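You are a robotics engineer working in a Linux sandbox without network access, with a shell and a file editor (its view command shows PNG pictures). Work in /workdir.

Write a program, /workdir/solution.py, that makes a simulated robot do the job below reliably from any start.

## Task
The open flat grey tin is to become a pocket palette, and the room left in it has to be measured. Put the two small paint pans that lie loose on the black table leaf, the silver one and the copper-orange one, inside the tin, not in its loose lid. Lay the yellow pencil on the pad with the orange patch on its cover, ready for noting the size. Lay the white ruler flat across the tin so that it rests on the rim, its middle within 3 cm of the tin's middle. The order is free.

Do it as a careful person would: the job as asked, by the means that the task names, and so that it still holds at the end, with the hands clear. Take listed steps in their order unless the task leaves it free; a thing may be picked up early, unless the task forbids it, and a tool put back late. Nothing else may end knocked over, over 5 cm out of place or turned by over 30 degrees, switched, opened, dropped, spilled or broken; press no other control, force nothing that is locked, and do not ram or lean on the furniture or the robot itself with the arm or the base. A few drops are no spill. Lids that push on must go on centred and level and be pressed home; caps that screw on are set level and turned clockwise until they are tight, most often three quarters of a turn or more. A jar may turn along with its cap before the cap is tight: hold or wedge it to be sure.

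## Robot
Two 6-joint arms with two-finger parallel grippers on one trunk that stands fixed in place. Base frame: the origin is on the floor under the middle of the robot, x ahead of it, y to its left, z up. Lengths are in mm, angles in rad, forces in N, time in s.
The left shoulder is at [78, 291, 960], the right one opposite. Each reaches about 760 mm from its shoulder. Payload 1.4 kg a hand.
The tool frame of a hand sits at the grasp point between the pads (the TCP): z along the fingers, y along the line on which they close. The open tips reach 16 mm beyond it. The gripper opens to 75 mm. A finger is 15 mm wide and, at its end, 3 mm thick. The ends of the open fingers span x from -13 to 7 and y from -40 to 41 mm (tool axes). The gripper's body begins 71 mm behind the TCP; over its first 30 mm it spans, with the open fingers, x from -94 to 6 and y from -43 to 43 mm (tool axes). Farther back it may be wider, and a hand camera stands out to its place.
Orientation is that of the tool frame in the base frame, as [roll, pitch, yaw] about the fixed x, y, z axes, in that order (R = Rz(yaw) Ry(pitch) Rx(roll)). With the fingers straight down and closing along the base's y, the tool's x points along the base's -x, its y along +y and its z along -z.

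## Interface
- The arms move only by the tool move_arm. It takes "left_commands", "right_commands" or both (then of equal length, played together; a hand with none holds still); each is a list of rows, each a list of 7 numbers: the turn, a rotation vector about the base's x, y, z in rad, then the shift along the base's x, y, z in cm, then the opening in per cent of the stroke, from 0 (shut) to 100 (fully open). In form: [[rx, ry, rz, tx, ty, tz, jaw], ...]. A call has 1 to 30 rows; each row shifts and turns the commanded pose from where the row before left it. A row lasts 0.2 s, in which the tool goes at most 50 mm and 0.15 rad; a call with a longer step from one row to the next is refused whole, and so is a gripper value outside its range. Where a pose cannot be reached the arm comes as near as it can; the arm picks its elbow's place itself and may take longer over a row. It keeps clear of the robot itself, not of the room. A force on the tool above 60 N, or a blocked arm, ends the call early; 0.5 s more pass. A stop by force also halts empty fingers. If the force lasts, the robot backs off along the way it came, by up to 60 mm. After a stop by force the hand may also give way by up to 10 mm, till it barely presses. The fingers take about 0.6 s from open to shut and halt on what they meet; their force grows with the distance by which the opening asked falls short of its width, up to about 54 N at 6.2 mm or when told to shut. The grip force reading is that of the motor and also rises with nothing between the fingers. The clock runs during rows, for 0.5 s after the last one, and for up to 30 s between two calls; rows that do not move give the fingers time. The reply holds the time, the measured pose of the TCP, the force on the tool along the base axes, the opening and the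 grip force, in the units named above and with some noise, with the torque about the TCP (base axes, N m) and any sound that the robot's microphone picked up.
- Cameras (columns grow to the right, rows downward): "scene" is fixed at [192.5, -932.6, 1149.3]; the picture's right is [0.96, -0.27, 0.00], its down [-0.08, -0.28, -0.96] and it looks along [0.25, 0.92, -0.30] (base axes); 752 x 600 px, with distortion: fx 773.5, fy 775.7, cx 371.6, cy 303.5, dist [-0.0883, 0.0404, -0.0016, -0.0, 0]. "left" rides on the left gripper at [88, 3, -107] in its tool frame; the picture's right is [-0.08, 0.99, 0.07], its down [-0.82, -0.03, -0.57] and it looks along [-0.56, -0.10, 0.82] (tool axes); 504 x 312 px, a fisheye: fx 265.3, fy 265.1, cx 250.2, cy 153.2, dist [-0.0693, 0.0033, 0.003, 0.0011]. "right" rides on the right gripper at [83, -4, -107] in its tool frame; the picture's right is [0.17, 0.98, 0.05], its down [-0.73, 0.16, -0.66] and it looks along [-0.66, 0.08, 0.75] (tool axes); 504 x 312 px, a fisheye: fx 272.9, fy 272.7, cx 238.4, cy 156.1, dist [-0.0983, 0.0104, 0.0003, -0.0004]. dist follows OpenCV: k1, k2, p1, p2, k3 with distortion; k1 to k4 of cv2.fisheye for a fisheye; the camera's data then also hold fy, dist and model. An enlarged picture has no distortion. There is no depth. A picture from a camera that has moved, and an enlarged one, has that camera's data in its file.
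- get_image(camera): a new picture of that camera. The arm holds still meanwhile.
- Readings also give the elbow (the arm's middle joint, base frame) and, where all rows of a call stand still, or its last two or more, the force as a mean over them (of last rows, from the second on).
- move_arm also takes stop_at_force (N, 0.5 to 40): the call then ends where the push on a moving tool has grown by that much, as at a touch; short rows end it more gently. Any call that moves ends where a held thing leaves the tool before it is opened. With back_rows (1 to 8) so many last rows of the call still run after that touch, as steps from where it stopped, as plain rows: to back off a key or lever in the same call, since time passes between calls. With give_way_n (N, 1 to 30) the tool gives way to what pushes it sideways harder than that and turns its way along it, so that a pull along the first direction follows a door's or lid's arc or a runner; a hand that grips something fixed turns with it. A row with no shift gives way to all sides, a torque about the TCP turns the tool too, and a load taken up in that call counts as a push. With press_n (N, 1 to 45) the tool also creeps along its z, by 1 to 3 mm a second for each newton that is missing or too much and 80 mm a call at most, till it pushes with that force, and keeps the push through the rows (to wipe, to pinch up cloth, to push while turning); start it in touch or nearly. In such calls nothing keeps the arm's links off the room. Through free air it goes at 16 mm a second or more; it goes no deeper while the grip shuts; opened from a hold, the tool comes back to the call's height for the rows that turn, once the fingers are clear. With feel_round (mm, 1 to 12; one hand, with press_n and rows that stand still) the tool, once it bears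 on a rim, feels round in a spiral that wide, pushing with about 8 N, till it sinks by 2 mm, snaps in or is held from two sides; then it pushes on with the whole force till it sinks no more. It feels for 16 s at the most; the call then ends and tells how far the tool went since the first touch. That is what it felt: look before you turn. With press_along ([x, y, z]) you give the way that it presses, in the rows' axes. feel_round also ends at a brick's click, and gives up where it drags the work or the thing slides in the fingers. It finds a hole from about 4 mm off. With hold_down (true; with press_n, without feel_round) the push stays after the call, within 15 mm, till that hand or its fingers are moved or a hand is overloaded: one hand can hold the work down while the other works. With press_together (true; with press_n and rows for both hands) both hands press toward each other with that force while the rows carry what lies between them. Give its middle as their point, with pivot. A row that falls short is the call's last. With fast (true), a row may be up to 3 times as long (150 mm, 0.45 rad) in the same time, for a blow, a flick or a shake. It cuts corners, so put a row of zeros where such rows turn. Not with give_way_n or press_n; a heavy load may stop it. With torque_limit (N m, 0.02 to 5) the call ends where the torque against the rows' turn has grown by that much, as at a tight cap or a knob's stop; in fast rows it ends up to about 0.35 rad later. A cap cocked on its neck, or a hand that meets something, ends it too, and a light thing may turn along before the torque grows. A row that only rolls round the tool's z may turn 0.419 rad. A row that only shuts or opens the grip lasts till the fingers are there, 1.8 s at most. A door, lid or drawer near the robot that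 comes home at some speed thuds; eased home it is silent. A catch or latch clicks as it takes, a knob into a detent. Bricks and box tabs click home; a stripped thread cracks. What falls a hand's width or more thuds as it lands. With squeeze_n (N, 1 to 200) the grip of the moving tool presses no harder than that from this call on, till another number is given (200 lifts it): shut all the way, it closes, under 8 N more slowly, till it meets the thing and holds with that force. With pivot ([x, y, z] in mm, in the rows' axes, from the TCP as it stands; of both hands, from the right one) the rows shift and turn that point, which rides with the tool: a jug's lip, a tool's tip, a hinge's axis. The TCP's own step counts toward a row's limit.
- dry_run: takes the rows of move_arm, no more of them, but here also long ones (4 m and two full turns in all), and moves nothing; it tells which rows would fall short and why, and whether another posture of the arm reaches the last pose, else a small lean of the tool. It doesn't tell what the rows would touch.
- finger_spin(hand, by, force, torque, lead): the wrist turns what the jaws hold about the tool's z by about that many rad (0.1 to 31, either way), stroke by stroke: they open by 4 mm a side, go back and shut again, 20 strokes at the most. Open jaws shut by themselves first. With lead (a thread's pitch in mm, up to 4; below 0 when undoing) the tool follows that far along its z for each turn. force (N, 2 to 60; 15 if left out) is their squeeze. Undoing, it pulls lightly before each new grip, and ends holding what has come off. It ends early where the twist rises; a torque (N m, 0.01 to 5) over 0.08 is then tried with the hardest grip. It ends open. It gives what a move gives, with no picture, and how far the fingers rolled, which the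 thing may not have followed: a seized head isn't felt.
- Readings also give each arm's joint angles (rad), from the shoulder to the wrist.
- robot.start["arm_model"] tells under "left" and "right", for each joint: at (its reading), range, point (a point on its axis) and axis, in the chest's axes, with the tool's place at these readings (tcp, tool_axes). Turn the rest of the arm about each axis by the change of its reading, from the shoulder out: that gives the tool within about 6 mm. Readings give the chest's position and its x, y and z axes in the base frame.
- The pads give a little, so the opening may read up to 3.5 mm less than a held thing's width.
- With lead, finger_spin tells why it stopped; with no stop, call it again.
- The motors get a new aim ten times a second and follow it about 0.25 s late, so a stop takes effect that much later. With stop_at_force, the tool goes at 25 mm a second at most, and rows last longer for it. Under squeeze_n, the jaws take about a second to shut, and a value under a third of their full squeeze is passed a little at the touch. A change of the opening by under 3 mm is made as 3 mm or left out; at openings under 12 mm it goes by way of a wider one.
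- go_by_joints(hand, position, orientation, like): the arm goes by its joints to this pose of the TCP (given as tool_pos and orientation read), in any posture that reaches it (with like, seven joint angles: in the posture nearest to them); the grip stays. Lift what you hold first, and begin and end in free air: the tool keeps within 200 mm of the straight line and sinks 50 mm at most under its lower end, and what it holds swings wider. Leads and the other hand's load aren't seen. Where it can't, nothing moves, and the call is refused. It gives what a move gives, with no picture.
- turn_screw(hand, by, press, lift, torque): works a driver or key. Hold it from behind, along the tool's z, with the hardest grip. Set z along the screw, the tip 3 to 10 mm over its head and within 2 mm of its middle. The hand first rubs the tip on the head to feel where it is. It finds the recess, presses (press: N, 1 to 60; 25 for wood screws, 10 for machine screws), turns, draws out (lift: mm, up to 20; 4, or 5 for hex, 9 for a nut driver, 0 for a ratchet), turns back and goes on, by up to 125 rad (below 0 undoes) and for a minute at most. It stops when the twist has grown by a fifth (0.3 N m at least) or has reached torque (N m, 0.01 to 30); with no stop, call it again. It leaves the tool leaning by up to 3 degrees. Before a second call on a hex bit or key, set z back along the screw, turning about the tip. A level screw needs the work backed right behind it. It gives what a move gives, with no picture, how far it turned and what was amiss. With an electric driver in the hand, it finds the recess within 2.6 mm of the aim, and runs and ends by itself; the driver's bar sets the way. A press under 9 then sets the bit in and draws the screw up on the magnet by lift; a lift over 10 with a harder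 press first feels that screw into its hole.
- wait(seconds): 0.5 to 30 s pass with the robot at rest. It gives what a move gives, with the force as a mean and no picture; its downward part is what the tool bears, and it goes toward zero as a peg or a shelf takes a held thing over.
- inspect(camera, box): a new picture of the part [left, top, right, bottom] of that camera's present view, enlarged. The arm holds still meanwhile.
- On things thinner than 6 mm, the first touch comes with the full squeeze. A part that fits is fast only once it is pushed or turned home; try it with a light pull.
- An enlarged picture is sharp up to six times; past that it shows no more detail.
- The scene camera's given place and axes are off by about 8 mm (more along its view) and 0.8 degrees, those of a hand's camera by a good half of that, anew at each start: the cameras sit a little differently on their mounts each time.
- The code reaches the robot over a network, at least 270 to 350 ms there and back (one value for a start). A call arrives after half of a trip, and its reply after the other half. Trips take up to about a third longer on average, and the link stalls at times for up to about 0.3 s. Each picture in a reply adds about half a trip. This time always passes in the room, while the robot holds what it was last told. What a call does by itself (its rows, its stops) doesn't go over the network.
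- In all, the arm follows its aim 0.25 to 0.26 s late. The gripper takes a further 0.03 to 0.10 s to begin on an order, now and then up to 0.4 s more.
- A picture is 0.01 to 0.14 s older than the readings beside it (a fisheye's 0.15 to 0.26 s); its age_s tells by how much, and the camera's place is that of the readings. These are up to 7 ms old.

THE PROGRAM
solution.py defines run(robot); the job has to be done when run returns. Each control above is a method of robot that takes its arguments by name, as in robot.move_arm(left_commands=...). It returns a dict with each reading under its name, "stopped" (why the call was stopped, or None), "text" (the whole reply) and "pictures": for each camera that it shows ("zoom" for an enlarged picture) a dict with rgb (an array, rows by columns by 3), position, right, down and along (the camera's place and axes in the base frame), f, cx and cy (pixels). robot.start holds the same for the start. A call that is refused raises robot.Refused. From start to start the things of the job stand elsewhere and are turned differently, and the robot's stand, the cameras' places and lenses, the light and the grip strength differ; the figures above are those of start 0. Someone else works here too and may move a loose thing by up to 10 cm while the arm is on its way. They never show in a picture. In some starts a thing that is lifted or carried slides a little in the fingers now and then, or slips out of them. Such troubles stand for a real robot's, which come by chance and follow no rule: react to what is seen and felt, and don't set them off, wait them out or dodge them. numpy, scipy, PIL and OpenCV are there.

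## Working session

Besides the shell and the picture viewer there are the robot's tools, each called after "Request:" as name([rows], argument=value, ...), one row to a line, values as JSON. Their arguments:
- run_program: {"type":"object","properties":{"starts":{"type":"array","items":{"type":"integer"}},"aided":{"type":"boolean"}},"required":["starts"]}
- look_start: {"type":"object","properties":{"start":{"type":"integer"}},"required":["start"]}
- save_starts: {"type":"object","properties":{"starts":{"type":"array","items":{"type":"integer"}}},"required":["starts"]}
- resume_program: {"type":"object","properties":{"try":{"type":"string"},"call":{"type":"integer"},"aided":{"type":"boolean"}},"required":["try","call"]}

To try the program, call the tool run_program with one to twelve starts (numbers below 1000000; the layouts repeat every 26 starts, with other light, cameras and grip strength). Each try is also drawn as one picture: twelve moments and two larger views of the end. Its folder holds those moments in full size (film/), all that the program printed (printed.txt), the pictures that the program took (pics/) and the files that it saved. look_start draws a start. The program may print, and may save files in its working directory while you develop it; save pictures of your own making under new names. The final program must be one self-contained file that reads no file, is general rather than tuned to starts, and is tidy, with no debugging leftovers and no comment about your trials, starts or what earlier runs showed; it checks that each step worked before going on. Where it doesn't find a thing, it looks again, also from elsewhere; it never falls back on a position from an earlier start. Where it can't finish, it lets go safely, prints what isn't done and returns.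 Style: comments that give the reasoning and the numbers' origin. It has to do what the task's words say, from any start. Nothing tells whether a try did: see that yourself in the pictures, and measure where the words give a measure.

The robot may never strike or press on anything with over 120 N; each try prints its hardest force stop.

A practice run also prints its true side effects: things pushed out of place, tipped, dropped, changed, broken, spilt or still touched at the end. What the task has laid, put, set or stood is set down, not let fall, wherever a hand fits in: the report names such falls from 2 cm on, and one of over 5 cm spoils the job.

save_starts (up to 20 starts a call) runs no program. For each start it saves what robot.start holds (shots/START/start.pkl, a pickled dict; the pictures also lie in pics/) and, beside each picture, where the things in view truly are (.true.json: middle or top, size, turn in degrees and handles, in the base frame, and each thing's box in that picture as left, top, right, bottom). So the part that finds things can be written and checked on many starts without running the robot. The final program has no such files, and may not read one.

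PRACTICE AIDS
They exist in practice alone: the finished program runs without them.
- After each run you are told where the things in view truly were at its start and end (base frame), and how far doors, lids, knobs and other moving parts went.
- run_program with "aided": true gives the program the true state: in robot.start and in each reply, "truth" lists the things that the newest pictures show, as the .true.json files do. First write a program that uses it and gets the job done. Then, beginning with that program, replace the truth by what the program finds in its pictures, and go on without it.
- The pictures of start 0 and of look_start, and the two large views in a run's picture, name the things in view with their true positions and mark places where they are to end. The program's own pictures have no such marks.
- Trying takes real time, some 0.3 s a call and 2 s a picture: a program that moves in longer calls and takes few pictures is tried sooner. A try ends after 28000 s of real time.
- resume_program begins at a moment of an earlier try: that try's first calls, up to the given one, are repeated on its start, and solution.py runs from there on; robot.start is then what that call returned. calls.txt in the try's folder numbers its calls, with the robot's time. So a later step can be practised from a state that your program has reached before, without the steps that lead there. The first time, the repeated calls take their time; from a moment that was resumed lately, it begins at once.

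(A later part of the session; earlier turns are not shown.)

View /workdir/runs/029_start92228/film.png

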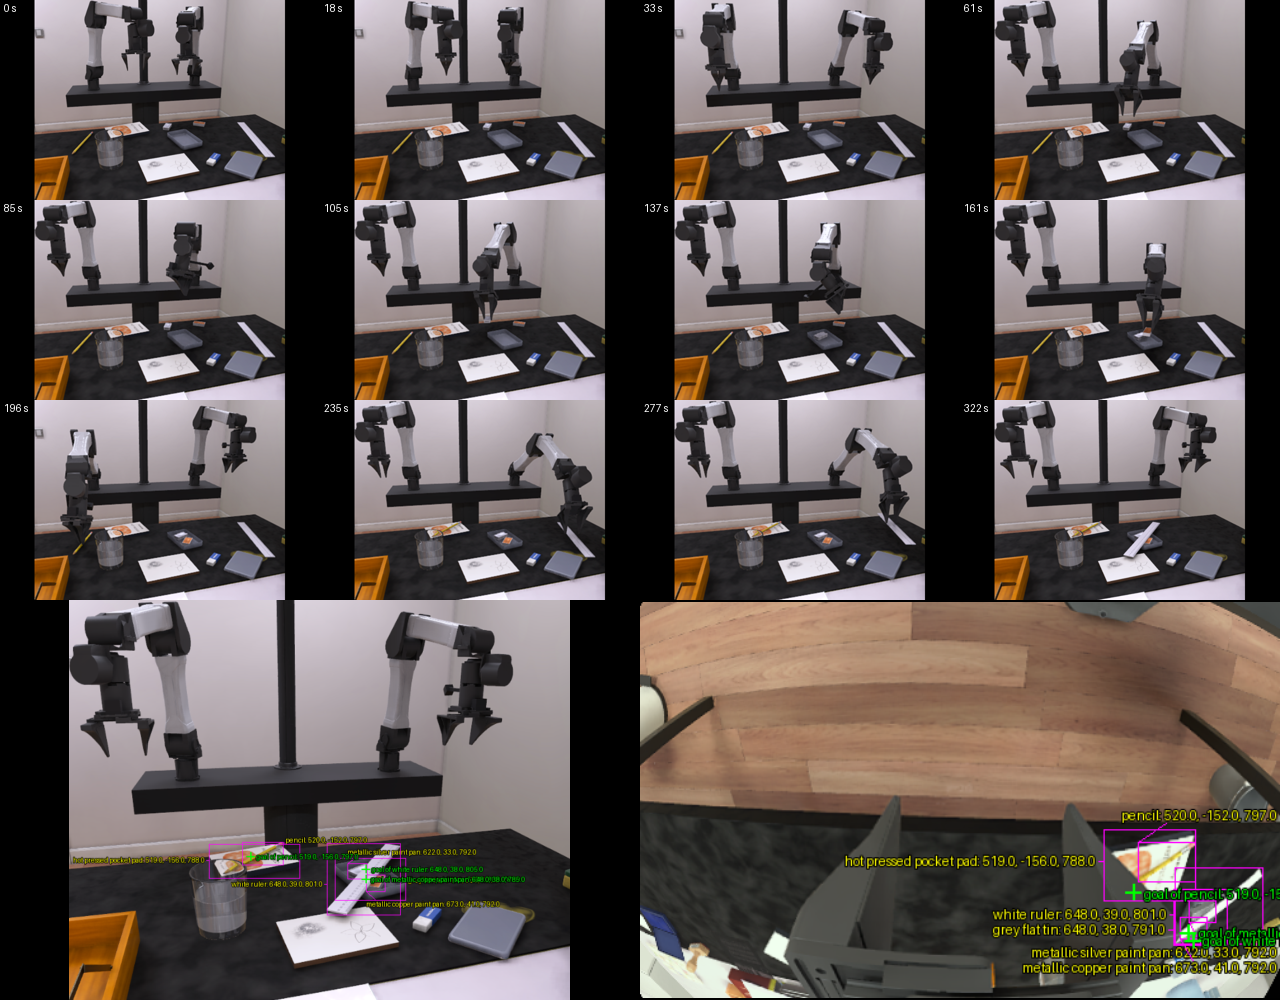

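View /workdir/tmp/ends.png

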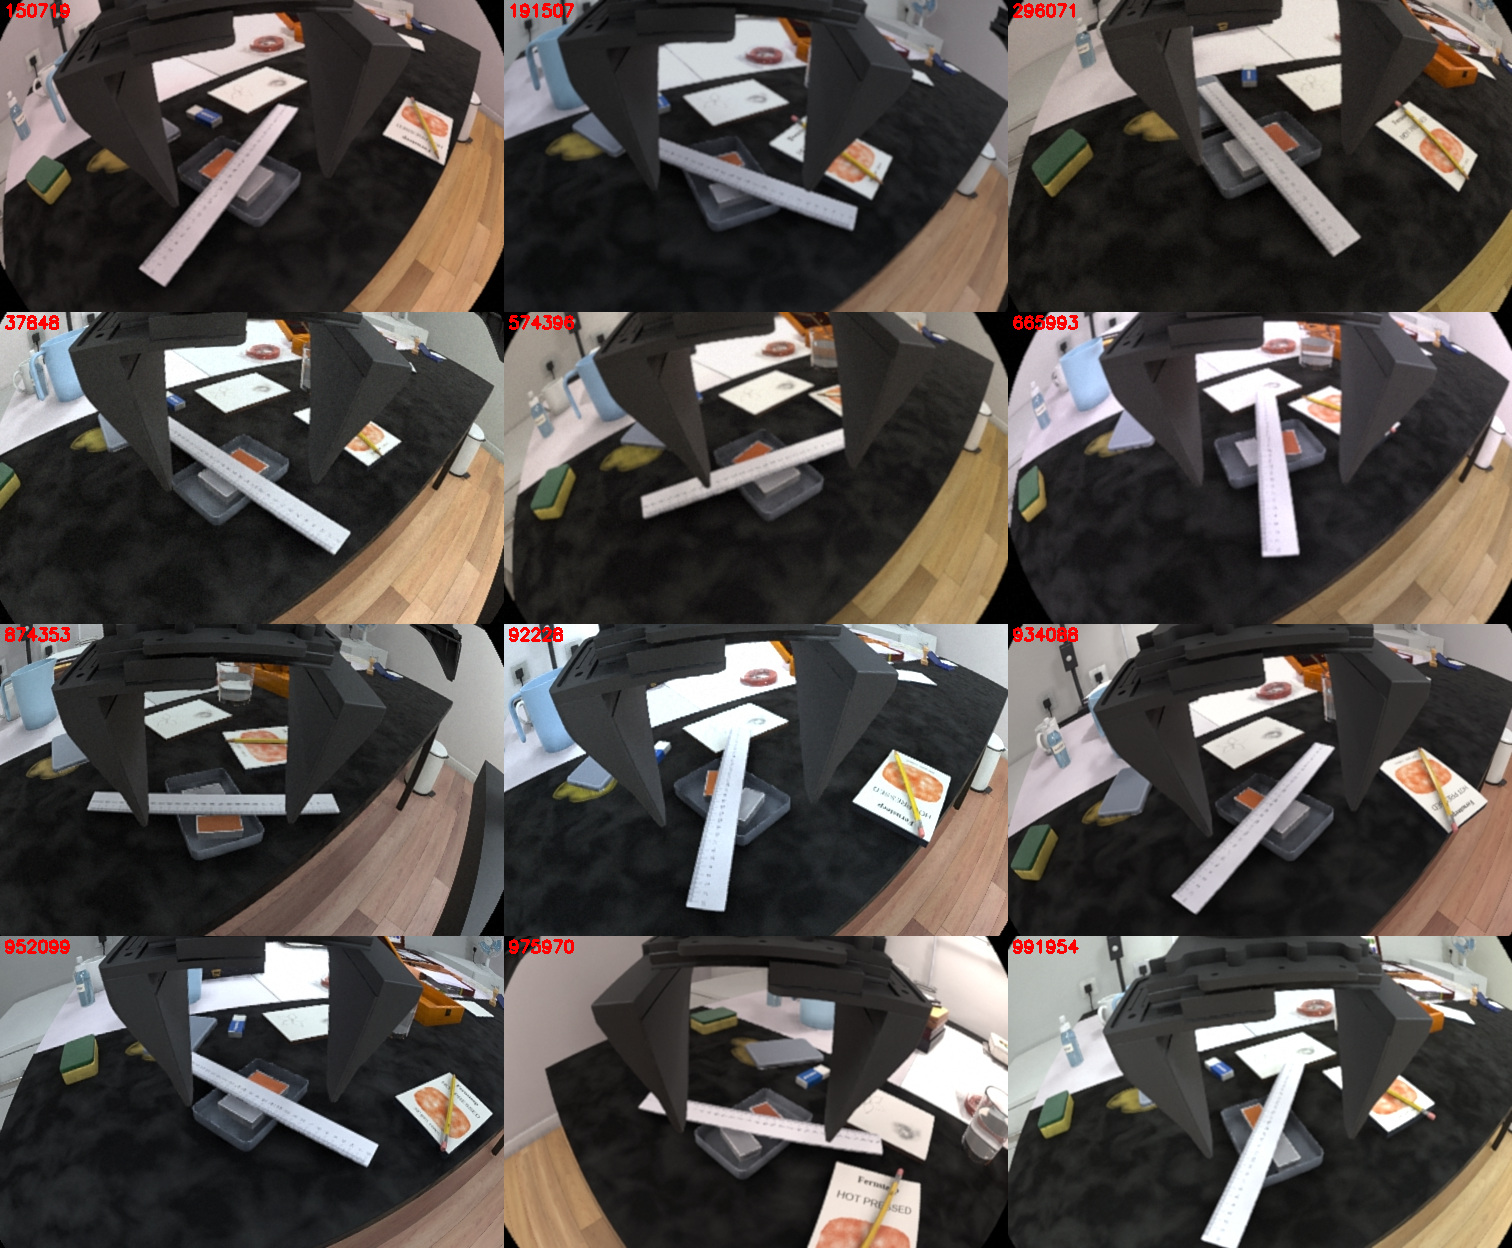

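```bash
cd /workdir && sed -n 1000,1589p solution.py
```

```text
    def crowding(self, points, ignoring):
        """The cost of each set of points (n x m x 3) for coming near anything."""
        height = points[..., 2] - self.world.z
        room = sample(self.room, (points[..., 1::-1] - [WORK_Y[0], WORK_X[0]]) / CELL, 100.0)
        cost = 8 * np.log1p(shortfall(np.maximum(room, height - 100).min(1), 25, 22))
        for name, thing in self.world.things.items():
            if name not in ignoring:
                gap = thing.outside(points)
                if name == "tin":    # to points that gather inside it, the tin is solid from its wall outward
                    gap = np.where(thing.outside(points[:, :4].mean(1, keepdims=True)) < 0, -gap - 3, gap)
                above = height - thing.pose[5] - thing.kind.height
                cost += shortfall(np.maximum(gap, 1.5 * above).min(1), 11, 3)
        return cost

    def grip_stances(self, thing, grips):
        """The things are so low that the fingertips go right down on what they lie on."""
        turn, offset, skew, roll, pitch, play = np.transpose(grips)
        heading = wrap(thing.pose[2] + turn + skew)
        axes = tool_frame(np.c_[np.zeros((len(turn), 3)), heading, roll, pitch])
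        own = np.c_[offset * np.cos(turn), offset * np.sin(turn), 0 * turn]
        spot = carry(pose_frame(thing.pose, self.world.z), own)
        lowest = carry(axes, finger_corners(0))[..., 2].min(1) - (span(thing, turn) / 2 + play) * abs(np.sin(roll))
        place = spot[:, :2] - carry(axes, [PINCH])[:, 0, :2]
        return np.c_[place, spot[:, 2] - lowest, heading, roll, pitch]

    def grips(self, arm, thing, dragging):
        """All grips that the arm reaches, with their stances and costs.

        Leaning gains reach, but past 42 degrees of pitch the camera would meet the table. The ruler
        allows no roll: both fingers must get below its top. Held far off its middle it droops.
        options lists the choices for each field of Grip; scales the offset, skew and roll that cost 1.
        """
        pitches = np.array([0, 8, 15, 21, 26, 30, 34, 38, 42]) * DEG
        if thing.name in PANS:
            options = [np.arange(4) * np.pi / 2, [0, -5, -10], [0, -0.25, 0.25], [0, -0.1, 0.1], pitches, [9, 5]]
            scales = [6, 0.15, 0.08]
        elif thing.name == "pencil":
            skews, rolls = np.arange(-3, 4) * 0.22, np.arange(-2, 3) * 0.1
            options = [[0, np.pi], [20, 0, -15, -30, -45], skews, rolls, pitches, [9]]
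            scales = [18, 0.25, 0.07]
        else:
            options = [[0, np.pi], np.arange(45, -140 if dragging else -65, -15), [0], [0], pitches, [9, 5]]
            scales = [60 if dragging else 20, 1, 1]
        grips = grid(*options)
        grips = grips[abs(grips[:, 1]) < span(thing, grips[:, 0] + np.pi / 2) / 2 - 7]
        stances = self.grip_stances(thing, grips)
        strain = self.strain(arm, stances)
        grips, stances, strain = (values[np.isfinite(strain)] for values in (grips, stances, strain))
        if not len(grips):
            return []
        turn, pitch, play = grips[:, [0, 4, 5]].T
        hands = carry(tool_frame(stances), hand_points(arm, span(thing, turn) + 2 * play))
        costs = (strain + self.crowding(hands, self.beneath(thing.name, thing.pose))
                 + np.sum((grips[:, 1:4] / scales) ** 2, 1) + (pitch / (24 * DEG)) ** 2 + (pitch / (33 * DEG)) ** 6
                 + 0.7 * abs(np.sin(turn)) + (9 - play) / 2)
        return [(cost, arm, Grip(*grip), stance) for cost, grip, stance in zip(costs, grips, stances)]

    def strain(self, arm, stances):
        """The cost of coming near a joint's end, at the stance or 25 mm above it, or of repeating a failure."""
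        slack = np.minimum(arm.slack(stances), arm.slack(raised(stances, 25)))
        cost = np.where(slack < 0, np.inf, shortfall(slack, 0.25, 0.15))
        for failed in self.failures:
            cost += 4 * np.exp(-np.sum(((stances - failed) / [20, 20, np.inf, 0.3, 0.2, 0.15]) ** 2, 1))
        return cost

    def beneath(self, name, pose):
        """The thing's own name and those of the things that lie under its middle or in the tin below it."""
        things = self.world.things
        names = [other for other, thing in things.items()
                 if thing.pose[5] + thing.kind.height < pose[5] + 3 and thing.outside(pose) < 0]
        return [name, *names, *(PANS if "tin" in names else ())]

    def goals(self, thing):
        """Rows of x, y, heading and height where the thing would do its job, and their costs."""
        target = self.world.things[TARGET[thing.name]]
        if thing.name in PANS:
            own = grid(np.arange(-39, 40, 6), np.arange(-18, 19, 6), np.arange(0, 360, 15) * DEG)
            corners = carry(shift(own[:, 0], own[:, 1]) @ spin("z", own[:, 2]), thing.footprint())[..., :2]
            fits = (abs(corners) < target.half_sizes() - 6).all((1, 2))
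            own, corners = own[fits], corners[fits]
            # The first pan keeps to one half of the tin, so that the other is free for the second.
            first = not any(self.world.done(name) for name in PANS if name != thing.name)
            costs = first * shortfall((corners[..., 0] * np.sign(own[:, :1])).min(1), 8, 5)
        elif thing.name == "pencil":
            own = grid(np.arange(-30, 31, 10), np.arange(-20, 21, 10), np.arange(0, 360, 15) * DEG)
            costs = np.sum((own[:, :2] / [16, 12]) ** 2, 1) + 2 * np.sin(own[:, 2]) ** 4
        else:
            own = grid(np.arange(-12, 13, 6), np.arange(-12, 13, 6), np.arange(0, 360, 10) * DEG)
            costs = np.sum((own[:, :2] / 7) ** 2, 1) + 2 * np.cos(own[:, 2]) ** 2
        place = carry(pose_frame(target.pose, 0), own * [1, 1, 0] + [0, 0, SEAT[thing.name]])
        return np.c_[place[:, :2], own[:, 2] + target.pose[2], place[:, 2]], costs

    def stopovers(self, thing):
        """Spots on the bare leaf, near the robot and the target, from which to take a thing up anew."""
        goals = grid(self.near_edge + np.arange(0, 250, 25), np.arange(-400, 401, 25), np.arange(0, 360, 30) * DEG, [0])
        costs = (np.linalg.norm(goals[:, :2] - self.world.things[TARGET[thing.name]].pose[:2], axis=1) / 100
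                 + shortfall(-goals[:, 0], -450, 70) + shortfall(-abs(goals[:, 1]), -50, 150))
        return goals, costs

    def best_place(self, arm, thing, held, opening, leans, goals, costs):
        """The cheapest (cost, stance, goal) to set down a thing whose frame in the tool's axes is held.

        leans are the rolls and pitches to choose from; a thing that meets its seat tilted drops level.
        """
        leaning = tool_frame(np.c_[np.zeros((len(leans), 4)), leans])
        hanging = leaning @ held
        underside = carry(hanging, thing.footprint())[..., 2]
        lowest = np.minimum(underside.min(1), carry(leaning, finger_corners(opening))[..., 2].min(1))
        lean, goal = grid(np.arange(len(leans)), np.arange(len(goals))).astype(int).T
        heading = wrap(goals[goal, 2] - np.arctan2(hanging[lean, 1, 0], hanging[lean, 0, 0]))
        place = goals[goal, :2] - (spin("z", heading) @ hanging[lean])[:, :2, 3]
        stances = np.c_[place, self.world.z + goals[goal, 3] - lowest[lean], heading, leans[lean]]
        total = (costs[goal] + self.strain(arm, stances) + ((underside.max(1) - lowest)[lean] / 4) ** 2
                 + (heading / 2) ** 2)
        kept = np.argsort(total)[:min(np.isfinite(total).sum(), 1500)]
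        if not len(kept):
            return np.inf, None, None
        tools = tool_frame(stances[kept])
        ignoring = self.beneath(thing.name, np.insert(goals[goal[kept[0]]], 3, [1, 1]))
        total = (total[kept] + self.crowding(carry(tools @ held, thing.footprint()), ignoring)
                 + self.crowding(carry(tools, hand_points(arm, opening + 6)), ignoring))
        best = kept[total.argmin()]
        return total.min(), stances[best], goals[goal[best]]

    def best_grip(self, arms, thing, stopover):
        """The (cost, arm, grip) that is cheapest with the best place that it allows; cheap grips are tried first."""
        goals, costs = self.stopovers(thing) if stopover else self.goals(thing)
        options = sorted((o for arm in arms for o in self.grips(arm, thing, stopover)), key=lambda o: o[0])
        best = (np.inf, None, None)
        for cost, arm, grip, stance in options:
            if cost + costs.min() >= best[0]:
                break
            # Shutting turns the thing about the pinch until it lies along the fingers.
            squared = self.grip_stances(thing, [grip._replace(skew=0)])[0]
            held = np.linalg.inv(tool_frame(squared)) @ pose_frame(thing.pose, self.world.z)
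            cost += self.best_place(arm, thing, held, span(thing, grip.turn), stance[None, 4:], goals, costs)[0]
            best = min(best, (cost, arm, grip), key=lambda option: option[0])
        return best

    def best_path(self, arm, thing, held, begin, end):
        """A low curve from begin to end, bowed and turning early or late as far as that keeps the load clear."""
        options = grid(np.arange(-300, 151, 75), np.arange(-150, 151, 75), [0, 60, 240], [0, -1, 1])
        change = arm.unwound(end) - arm.unwound(begin)
        bows = np.c_[options[:, :3], options[:, 3] * change[3] / 2, np.zeros((len(options), 2))]
        t = np.linspace(0, 1, 21)[:, None]
        paths = arm.unwound(begin) + t * change + 2 * t * (1 - t) * bows[:, None]
        points = np.vstack([hand_points(arm, arm.opening), carry(held, thing.footprint())])
        sagging = tool_frame(raised(paths.reshape(-1, 6), -20))
        crowding = self.crowding(carry(sagging, points), [thing.name]).reshape(len(paths), -1)
        costs = (3 * crowding.mean(1) + crowding.max(1) + shortfall(arm.slack(paths), 0, 0.05).mean(1)
                 + np.sum((options / [200, 200, 60, 3]) ** 2, 1))
        return paths[costs.argmin()]


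# ---------------------------------------------------------------- moving

TRAVEL = 145    # the empty TCP's height on its way: the fingertips pass 35 mm over a water glass
# A load's underside on its way: over the tin's rim though the arm sags by 13 mm and the ruler's ends
# dip by 10 mm more, yet with no deep fall if it slips.
CARRY = {"silver pan": 38, "copper pan": 38, "pencil": 40, "ruler": 47}
# In N. From about 30 N on, a thin-walled pan can cling to a fingertip; the solid things bear more.
SQUEEZE = {"silver pan": 12, "copper pan": 12, "pencil": 30, "ruler": 30}
PARKED = (300, 400, 990, 0, 0, 0)    # high and outboard of the shoulder: clear of the other arm's way
# Friction holds each joint back from its aim by at least this much, whichever way it last moved.
LAG = np.array([2.5, 9, 6.5, 3.5, 4, 4]) / 1000
# Aimed this far ahead, the shoulder lowers a free hand by some 5 mm, or presses it on with some 4 N.
LEAN = np.array([0, 21, 0, 0, 0, 0]) / 1000


class Setback(Exception):
    """A step did not work out; the job goes on from a fresh look. weight counts against PATIENCE."""

    def __init__(self, reason, weight=1):
        super().__init__(reason)
        self.weight = weight


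class Mover:
    """Takes the hands to stances in the map."""

    def __init__(self, robot, arms, world):
        self.robot, self.arms, self.world = robot, arms, world
        self.jaws = {arm: arm.opening for arm in arms}
        # Rows count from the last aim, which no reading tells, so it is kept by dead reckoning.
        # doubt is the variance of that reckoning, as a multiple of the variance of one arrival.
        self.aims = {arm: arm.reading for arm in arms}
        self.doubt = dict.fromkeys(arms, 0.0)

    def send(self, joints, **options):
        """Aim each arm at these postures in turn."""
        steps = {}
        for arm, postures in joints.items():
            postures = np.clip(postures, arm.limits[:, 0] + 0.02, arm.limits[:, 1] - 0.02)
            aims = np.array([self.aims[arm], *arm.tool(postures, Arm.AS_READ)])
            steps[arm] = np.c_[turn_between(aims[:-1], aims[1:]), np.diff(aims[:, :3, 3], axis=0)]
            self.aims[arm] = aims[-1]
        self.play(steps, **options)

    def play(self, steps, **options):
        """Make each arm's steps (turn and shift), split to stay under 0.15 rad and 50 mm a row, 30 rows a call."""
        sizes = [np.linalg.norm(rows.reshape(-1, 2, 3), axis=2) / [0.145, 49] for rows in steps.values()]
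        parts = np.max(sizes, axis=(0, 2)).astype(int) + 1
        commands = {}
        for arm, rows in steps.items():
            rows = np.repeat(rows / parts[:, None], parts, axis=0) / [1, 1, 1, 10, 10, 10]
            jaw = float(min(100 * self.jaws[arm] / STROKE, 100))
            commands[arm.name + "_commands"] = [row + [jaw] for row in rows.tolist()]
        for first in range(0, parts.sum(), 30):
            call = {key: rows[first:first + 30] for key, rows in commands.items()}
            try:
                reply = self.robot.move_arm(**call, **options)
            except self.robot.Refused as refusal:
                reply = {**self.robot.wait(seconds=0.5), "stopped": refusal}
            for arm in self.arms:
                arm.read(reply)
            if reply["stopped"] or "out of reach" in reply["text"]:
                for arm in steps:
                    self.aims[arm], self.doubt[arm] = arm.reading, 10
                raise Setback(f"a move ended early ({reply['stopped'] or 'out of reach'})")

    def follow(self, paths, pace=24, free=True):
        """Go through each arm's stances with a soft start and stop, at a mean of pace mm a row.

        Where the hand ends in free air, its miss corrects a doubtful reckoning of the aim.
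        """
        paths = {arm: np.array([arm.unwound(s) for s in (arm.stance(), *path)]) for arm, path in paths.items()}
        # A radian counts as 310 mm, as in the limits of a row.
        marks = {arm: np.r_[0, np.linalg.norm(np.diff(path, axis=0) * [1, 1, 1, 310, 310, 310], axis=1).cumsum()]
                 for arm, path in paths.items()}
        length = max(mark[-1] for mark in marks.values())
        t = np.linspace(0, 1, int(min(length / pace, max(27, length / 28))) + 3)
        t = np.r_[t * t * (3 - 2 * t), 1]
        postures, ends = {}, {}
        for arm, path in paths.items():
            joints = arm.joints_for(np.transpose([np.interp(t * marks[arm][-1], marks[arm], part) for part in path.T]))
            ways = [np.zeros(6)]
            for change in np.diff(joints, axis=0):    # where a joint turns back, its aim leaps across the lag
                ways.append(np.clip(ways[-1] + change / 0.004, -1, 1))
            postures[arm], ends[arm] = (joints + LAG * ways)[1:], arm.tool(joints[-1], Arm.AS_READ)
        self.send(postures)
        for arm, end in ends.items():
            if free:
                miss = np.r_[turn_between(end, arm.reading), (arm.reading - end)[:3, 3]]
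                if np.any(abs(miss) > [0.04, 0.04, 0.04, 10, 10, 20]):    # more than friction accounts for
< truncated lines 246-292 >
...--------------------------------------------------------------- the job

# Stances of the left hand for the survey; the right one mirrors them. They cover the leaf from well above
# all that stands on it, and differ in every joint, which sets the joints' errors apart.
VIEWS = [(330, 140, 990, 0, 0, 0), (440, 170, 945, 0.9, 0.03, 0.03), (460, 180, 945, -0.15, 0, 0.5),
         (430, 330, 950, -0.2, 0, 0.1), (460, 360, 945, -1.3, -0.05, 0)]

PATIENCE = 8    # the goes that each thing gets

Load = namedtuple("Load", "arm thing held width origin")    # held: the thing's frame in the tool's axes


def holding(load):
    """Empty fingers shut by at least the 5.5 mm at which they hold the pencil."""
    return load.arm.opening > load.width - 3.5


class Job:
    """Surveys the leaf, then moves one thing after another until a review finds all four in place."""

    def __init__(self, robot):
        self.robot = robot
        self.arms = [Arm(name, robot.start) for name in ("left", "right")]
        self.cameras = {arm: Camera(robot.start["pictures"][arm.name if arm else "scene"], arm)
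                        for arm in (*self.arms, None)}
        self.world = Map()
        self.mover = Mover(robot, self.arms, self.world)
        self.planner = None
        self.load = None

    # ------------------------------------------------------------ looking

    def picture(self, arm):
        """A new picture from this arm's camera, or for None from the scene's."""
        name = arm.name if arm else "scene"
        picture = Picture(self.cameras[arm], self.robot.get_image(camera=name)["pictures"][name])
        picture.prepare(self.world.z, self.arms)
        return picture

    def seat_cameras(self):
        """Calibrate each hand's camera on its fingers, open and partly shut, before the light wall."""
        unseated = self.arms
        for heading in (0, 0.5, -0.5):
            fingers = {arm: [] for arm in unseated}
            for opening in (STROKE, 26):
                self.mover.jaws = dict.fromkeys(self.arms, opening)
                self.mover.follow({arm: [arm.own((400, 300, 1060, heading, 0, 1.1))] for arm in unseated})
                self.mover.play({arm: np.zeros((2, 6)) for arm in unseated})
                for arm in unseated:
                    fingers[arm].append(self.picture(arm))
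            unseated = [arm for arm in unseated if not seat_camera(self.cameras[arm], fingers[arm])]
            if not unseated:
                return

    def survey(self):
        self.seat_cameras()
        pictures = [self.picture(None)]
        self.mover.jaws = dict.fromkeys(self.arms, 0)
        for view in VIEWS:
            self.mover.follow({arm: [arm.own(view)] for arm in self.arms})
            pictures += [self.picture(arm) for arm in self.arms]
        self.world.build(pictures)
        if len(self.world.things) < 3:    # too few to calibrate the arms on
            raise Setback("the things on the leaf could not be made out", weight=3)
        self.planner = Planner(self.world, pictures)

    def look(self, arm, *wanted):
        """Refine the map by a new picture, which has to show the wanted things where the map has them."""
        picture = self.picture(arm)
        if self.load:
            picture.hide(carry(self.load.arm.true_tool() @ self.load.held, self.load.thing.body(3)))
        self.world.update(picture, wanted)
        missing = [name for name in wanted if name not in self.world.things]
        if missing:
            raise Setback(f"the {' and the '.join(missing)} did not show where expected")
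        return picture

    def lookouts(self, place, short):
        """Arms and stances from which the place shows, from different sides, with the TCP so far short of it.

        At 130 mm the place shows between the open fingertips, with room for a ruler's half before it.
        At 80 mm a pan there lies clear of the shut ones.
        """
        for arm in sorted(self.arms, key=lambda arm: np.linalg.norm(arm.foot[:2] - place)):
            for turn in (0, 0.8, -0.8):
                heading = np.arctan2(*(place - arm.foot[:2])[::-1]) - turn * arm.side
                x, y = place - short * np.array([np.cos(heading), np.sin(heading)])
                yield arm, arm.within_reach(np.array([max(x, 250), y, self.world.z + TRAVEL, heading, 0, 0.2]))

    def find(self, name):
        """Search for a thing that is not on the map: round where it was last known, then all over the leaf."""
        searches = [(view, (WORK_X, WORK_Y)) for place in grid([560], [100, -200, 330])
                    for view in itertools.islice(self.lookouts(place, 80), 2)]
        if name in self.world.lost:
            place = self.world.lost[name][:2]
            reach = 130 + KINDS[name].length / 2    # it may have been moved by 100 mm
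            searches[:0] = [(view, place[:, None] + [-reach, reach]) for view in self.lookouts(place, 80)]
        pictures, candidates = [], []
        for (arm, stance), area in searches:
            self.mover.travel(arm, stance, 0)
            pictures.append(self.look(arm))
            candidates += self.world.candidates(pictures[-1], name, *area)
            if self.world.rediscover(name, candidates, pictures):
                return
        raise Setback(f"the {name} is nowhere to be seen", weight=3)

    def review(self):
        """See from above that all that was done still holds."""
        for target in ("pad", "tin"):
            placed = [name for name in TARGET if TARGET[name] == target and self.world.done(name)]
            if placed:
                arm, stance = next(self.lookouts(self.world.things[target].pose[:2], 130))
                self.mover.travel(arm, stance, STROKE)
                self.look(arm, target, *placed)
                if not all(map(self.world.done, placed)):
                    raise Setback(f"something lies off its place at the {target}")
        if self.world.done("ruler") and not self.world.measured("ruler"):
            self.world.lose("ruler")
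            raise Setback("neither end of the ruler showed")

    # ------------------------------------------------------------ handling

    def pick(self, arm, name, grip):
        """Look from 50 and from 24 mm up, since the thing may have been moved; feel for its seat, shut and lift."""
        def aim(above):
            if self.world.things[name] is not thing:
                raise Setback(f"the {name} seems to have shifted", weight=0.5)
            return raised(self.planner.grip_stances(thing, [grip])[0], above)

        thing = self.world.things[name]
        width = float(span(thing, grip.turn))
        self.mover.travel(arm, arm.within_reach(aim(50)), width + 2 * grip.play)
        self.look(arm, name)
        self.mover.hover(arm, aim(24))
        self.look(arm, name)
        if self.mover.touch_down(arm, aim(0)) < 6:    # higher than half a pan, a finger has landed on something
            if name not in PANS:    # unless held down, the fingertips ride up the ruler's bevel or the pencil's flank
                self.mover.send({arm: [arm.joints + 1.8 * LEAN] * 2})
            self.mover.set_jaws(arm, 0, name)
        if not -4.5 < arm.opening - width < 3:    # the pads give by up to 3.5 mm
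            self.mover.send({arm: [arm.joints] * 2})
            self.mover.set_jaws(arm, max(width + 2 * grip.play, arm.opening + 6) * (arm.opening > 2), name)
            self.back_off(arm)
            self.world.disturb(name)
            raise Setback(f"the fingers missed the {name}")
        # Shutting has centred the thing and turned it square to the fingers.
        stance = raised(arm.stance(), aim(0)[2] - arm.stance()[2])
        tool = tool_frame(stance)
        pinch = shift(*carry(tool, [PINCH])[0])
        squaring = pinch @ spin("z", wrap(stance[3] - thing.pose[2] - grip.turn)) @ np.linalg.inv(pinch)
        held = np.linalg.inv(tool) @ squaring @ pose_frame(thing.pose, self.world.z)
        held[1, 3] = 0
        self.load = Load(arm, self.world.things.pop(name), held, arm.opening, stance)
        self.lift()

    def carrying(self):
        """The present stance, at the height that gives the load's lowest corner its clearance."""
        arm, thing, held = self.load[:3]
        height = carry(arm.true_tool() @ held, thing.footprint())[:, 2].min() - self.world.z
        return raised(arm.stance(), CARRY[thing.name] - height)

    def lift(self):
        self.mover.hover(self.load.arm, self.carrying())

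    def bring(self, stance):
        arm, thing, held = self.load[:3]
        self.mover.follow({arm: self.planner.best_path(arm, thing, held, self.carrying(), stance)}, 12)

    def put(self, stopover):
        """Carry the load over its place, look at that again, set it down by feel and see that it lies right."""
        def plan(leans, pull):    # pull: the cost of each mm that the load still has to go
            if not holding(self.load):
                raise Setback(f"the {thing.name} has slipped out")
            goals, costs = self.planner.stopovers(thing) if stopover else self.planner.goals(thing)
            here = arm.true_tool() @ self.load.held
            away = np.c_[goals[:, :2] - here[:2, 3], 60 * wrap(goals[:, 2] - np.arctan2(here[1, 0], here[0, 0]))]
            costs = costs + pull * np.linalg.norm(away, axis=1)
            _, stance, goal = self.planner.best_place(arm, thing, self.load.held, arm.opening, leans, goals, costs)
            if stance is None:
                raise Setback(f"no place for the {thing.name} is within reach")
            return stance, goal[3]

        arm, thing = self.load[:2]
        targets = [] if stopover else [TARGET[thing.name]]
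        self.look(arm)
        leans = self.load.origin[4:] + grid([0], np.arange(-6, 7, 1.5) * DEG)
        stance, seat = plan(leans[leans[:, 1] < 43 * DEG], 0)
        self.bring(raised(stance, CARRY[thing.name] - seat))
        self.look(arm, *targets)
        stance, seat = plan(stance[None, 4:], 0.04)
        if np.linalg.norm((stance - arm.stance())[:2]) > 7:
            self.bring(raised(stance, CARRY[thing.name] - seat))
        above = self.mover.touch_down(arm, stance)
        if abs(above) > 8 or not holding(self.load):    # the other pan or the rim would stop it 12 mm or more too high
            raise Setback(f"the {thing.name} did not come down on its seat")
        self.let_go(seat, *targets)
        if targets and not self.world.done(thing.name):
            raise Setback(f"the {thing.name} came to lie off its place")

    def let_go(self, seat, *targets):
        """Stop pressing, open just enough, rise clear, and see that the load lies where the hand left it."""
        load = self.load
        arm, name = load.arm, load.thing.name
        self.mover.send({arm: [arm.joints + LEAN / 3]})
        place = arm.true_tool() @ load.held
        pose = np.r_[place[:2, 3], np.arctan2(place[1, 0], place[0, 0]), load.thing.pose[3:5], seat, 0, 0]
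        self.load, self.world.things[name] = None, Thing(name, pose)
        self.mover.set_jaws(arm, arm.opening + (9 if name in PANS else 14), name)
        self.back_off(arm)
        for target in targets:
            self.world.disturb(target)
        try:
            # From here only the ruler's far end shows, and too flatly to trust: the review measures it.
            self.look(arm, *targets, *([] if name == "ruler" else [name]))
        except Setback:
            # What doesn't show may have come up on a finger; then it is still the load.
            self.mover.set_jaws(arm, 0, name)
            if name not in self.world.things and holding(load):
                self.load = load
            raise

    def back_off(self, arm):
        self.mover.follow({arm: [raised(arm.stance(), 25), arm.within_reach(raised(arm.stance(), 55))]}, 7)

    def transfer(self, name, stopovers=(False, True)):
        """Take the thing to its target; where no one grip reaches both, to a spot in between."""
        for stopover in stopovers:
            _, arm, grip = self.planner.best_grip(self.arms, self.world.things[name], stopover)
            if arm:
                try:
                    self.pick(arm, name, grip)
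                    self.put(stopover)
                    return
                except Setback:
                    self.planner.failures.append(arm.stance())
                    raise
        raise Setback(f"the {name} is out of reach", weight=PATIENCE)

    def unload(self):
        """After a setback, put a load back where it was taken from, or note that it is gone."""
        arm, thing, held, _, origin = self.load
        if holding(self.load):
            self.lift()
            self.bring(raised(origin, CARRY[thing.name] - thing.pose[5]))
            self.mover.touch_down(arm, origin)
            self.let_go(thing.pose[5])
        else:
            place = arm.true_tool() @ held
            pose = np.r_[place[:2, 3], np.arctan2(place[1, 0], place[0, 0]), thing.pose[3:]]
            self.load, self.world.lost[thing.name] = None, self.world.resting(thing.name, pose)

    def advance(self, name):
        """One go at getting this thing to its target."""
        for needed in (TARGET[name], name):
            if needed not in self.world.things:
                self.find(needed)
        if self.world.done(name):
            return
        if name in PANS and self.world.done("ruler"):    # it bars the way into the tin
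            self.transfer("ruler", [True])
        self.transfer(name)

    def work(self):
        goes, reasons = Counter(), {}
        while goes[None] < PATIENCE:    # None stands for the survey and for the closing review
            todo = [name for name in TARGET if self.planner and not self.world.done(name) and goes[name] < PATIENCE]
            name = todo[0] if todo else None
            try:
                if self.load:
                    self.unload()
                if name:
                    self.advance(name)
                elif self.planner:
                    self.review()
                    break
                else:
                    self.survey()
                goes[name] += 1
            except Setback as setback:
                print(f"Setback: {setback}.")
                goes[name] += setback.weight
                reasons[name] = setback
        self.withdraw()
        for name, target in TARGET.items():
            if not self.world.done(name):
                print(f"Not done: the {name} to the {target}; {reasons.get(name, reasons.get(None))}.")

    def withdraw(self):
        """Clear the hands, in two goes each. A load that could not be put back is set down where it is."""
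        for arm in self.arms * 2:
            with contextlib.suppress(Setback):
                if self.load:
                    self.mover.touch_down(self.load.arm, raised(self.carrying(), -CARRY[self.load.thing.name]))
                    self.let_go(0)
                self.mover.park(arm)


def run(robot):
    Job(robot).work()
```

```bash
cd /workdir && ls runs/029_start874353/pics | grep png | tr '\n' ' '; cat dev/seq.py; ls dev
```

```text
000_left.png 000_right.png 000_scene.png 004_left.png 005_right.png 008_left.png 009_right.png 011_scene.png 013_left.png 015_right.png 017_left.png 019_right.png 022_left.png 023_right.png 025_left.png 026_right.png 029_left.png 030_right.png 037_left.png 039_left.png 046_left.png 049_left.png 057_left.png 060_left.png 062_left.png 070_left.png 073_left.png 080_left.png 084_right.png 087_right.png 094_right.png 098_right.png 106_right.png 110_left.png 112_left.png 115_left.png 117_left.png 119_left.png 122_left.png 128_left.png 131_left.png 138_left.png 142_right.png 145_left.png import sys,glob,cv2,numpy as np
ims=[]
for a in sys.argv[1:]:
    r,i,j=a.split(':')
    for f in sorted(glob.glob(f'/workdir/runs/{r}/pics/*.png'))[int(i):int(j)]:
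        im=cv2.imread(f)[::-1,::-1][10:290,100:410].copy(); cv2.putText(im,r.split('start')[-1]+' '+f.split('/')[-1],(4,16),0,.5,(0,0,255),2); ims.append(im)
while len(ims)%5: ims.append(0*ims[0])
cv2.imwrite('/workdir/tmp/seq.png',np.vstack([np.hstack(ims[i:i+5]) for i in range(0,len(ims),5)]))
an1.py
an2.py
an3.py
an4.py
an5.py
ard.py
ard2.py
binj.sh
build.sh
collect.py
collect2.py
common.py
d.sh
ed.py
ends.py
final.py
fing.py
forces.py
inject.py
lk.py
mklooks.py
mksv.py
probe_squeeze.py
probe_stuck.py
replay.py
sb.sh
seq.py
show.py
slides.py
t_back.py
t_back2.py
t_det.py
t_held.py
t_l1.py
t_lag.py
t_lag2.py
t_lag3.py
t_map.py
t_obs.py
t_plan.py
t_q.py
t_q2.py
t_q3.py
t_q4.py
t_s1.py
t_sc2.py
t_scan.py
tail.py
touches.py
v0.py
```

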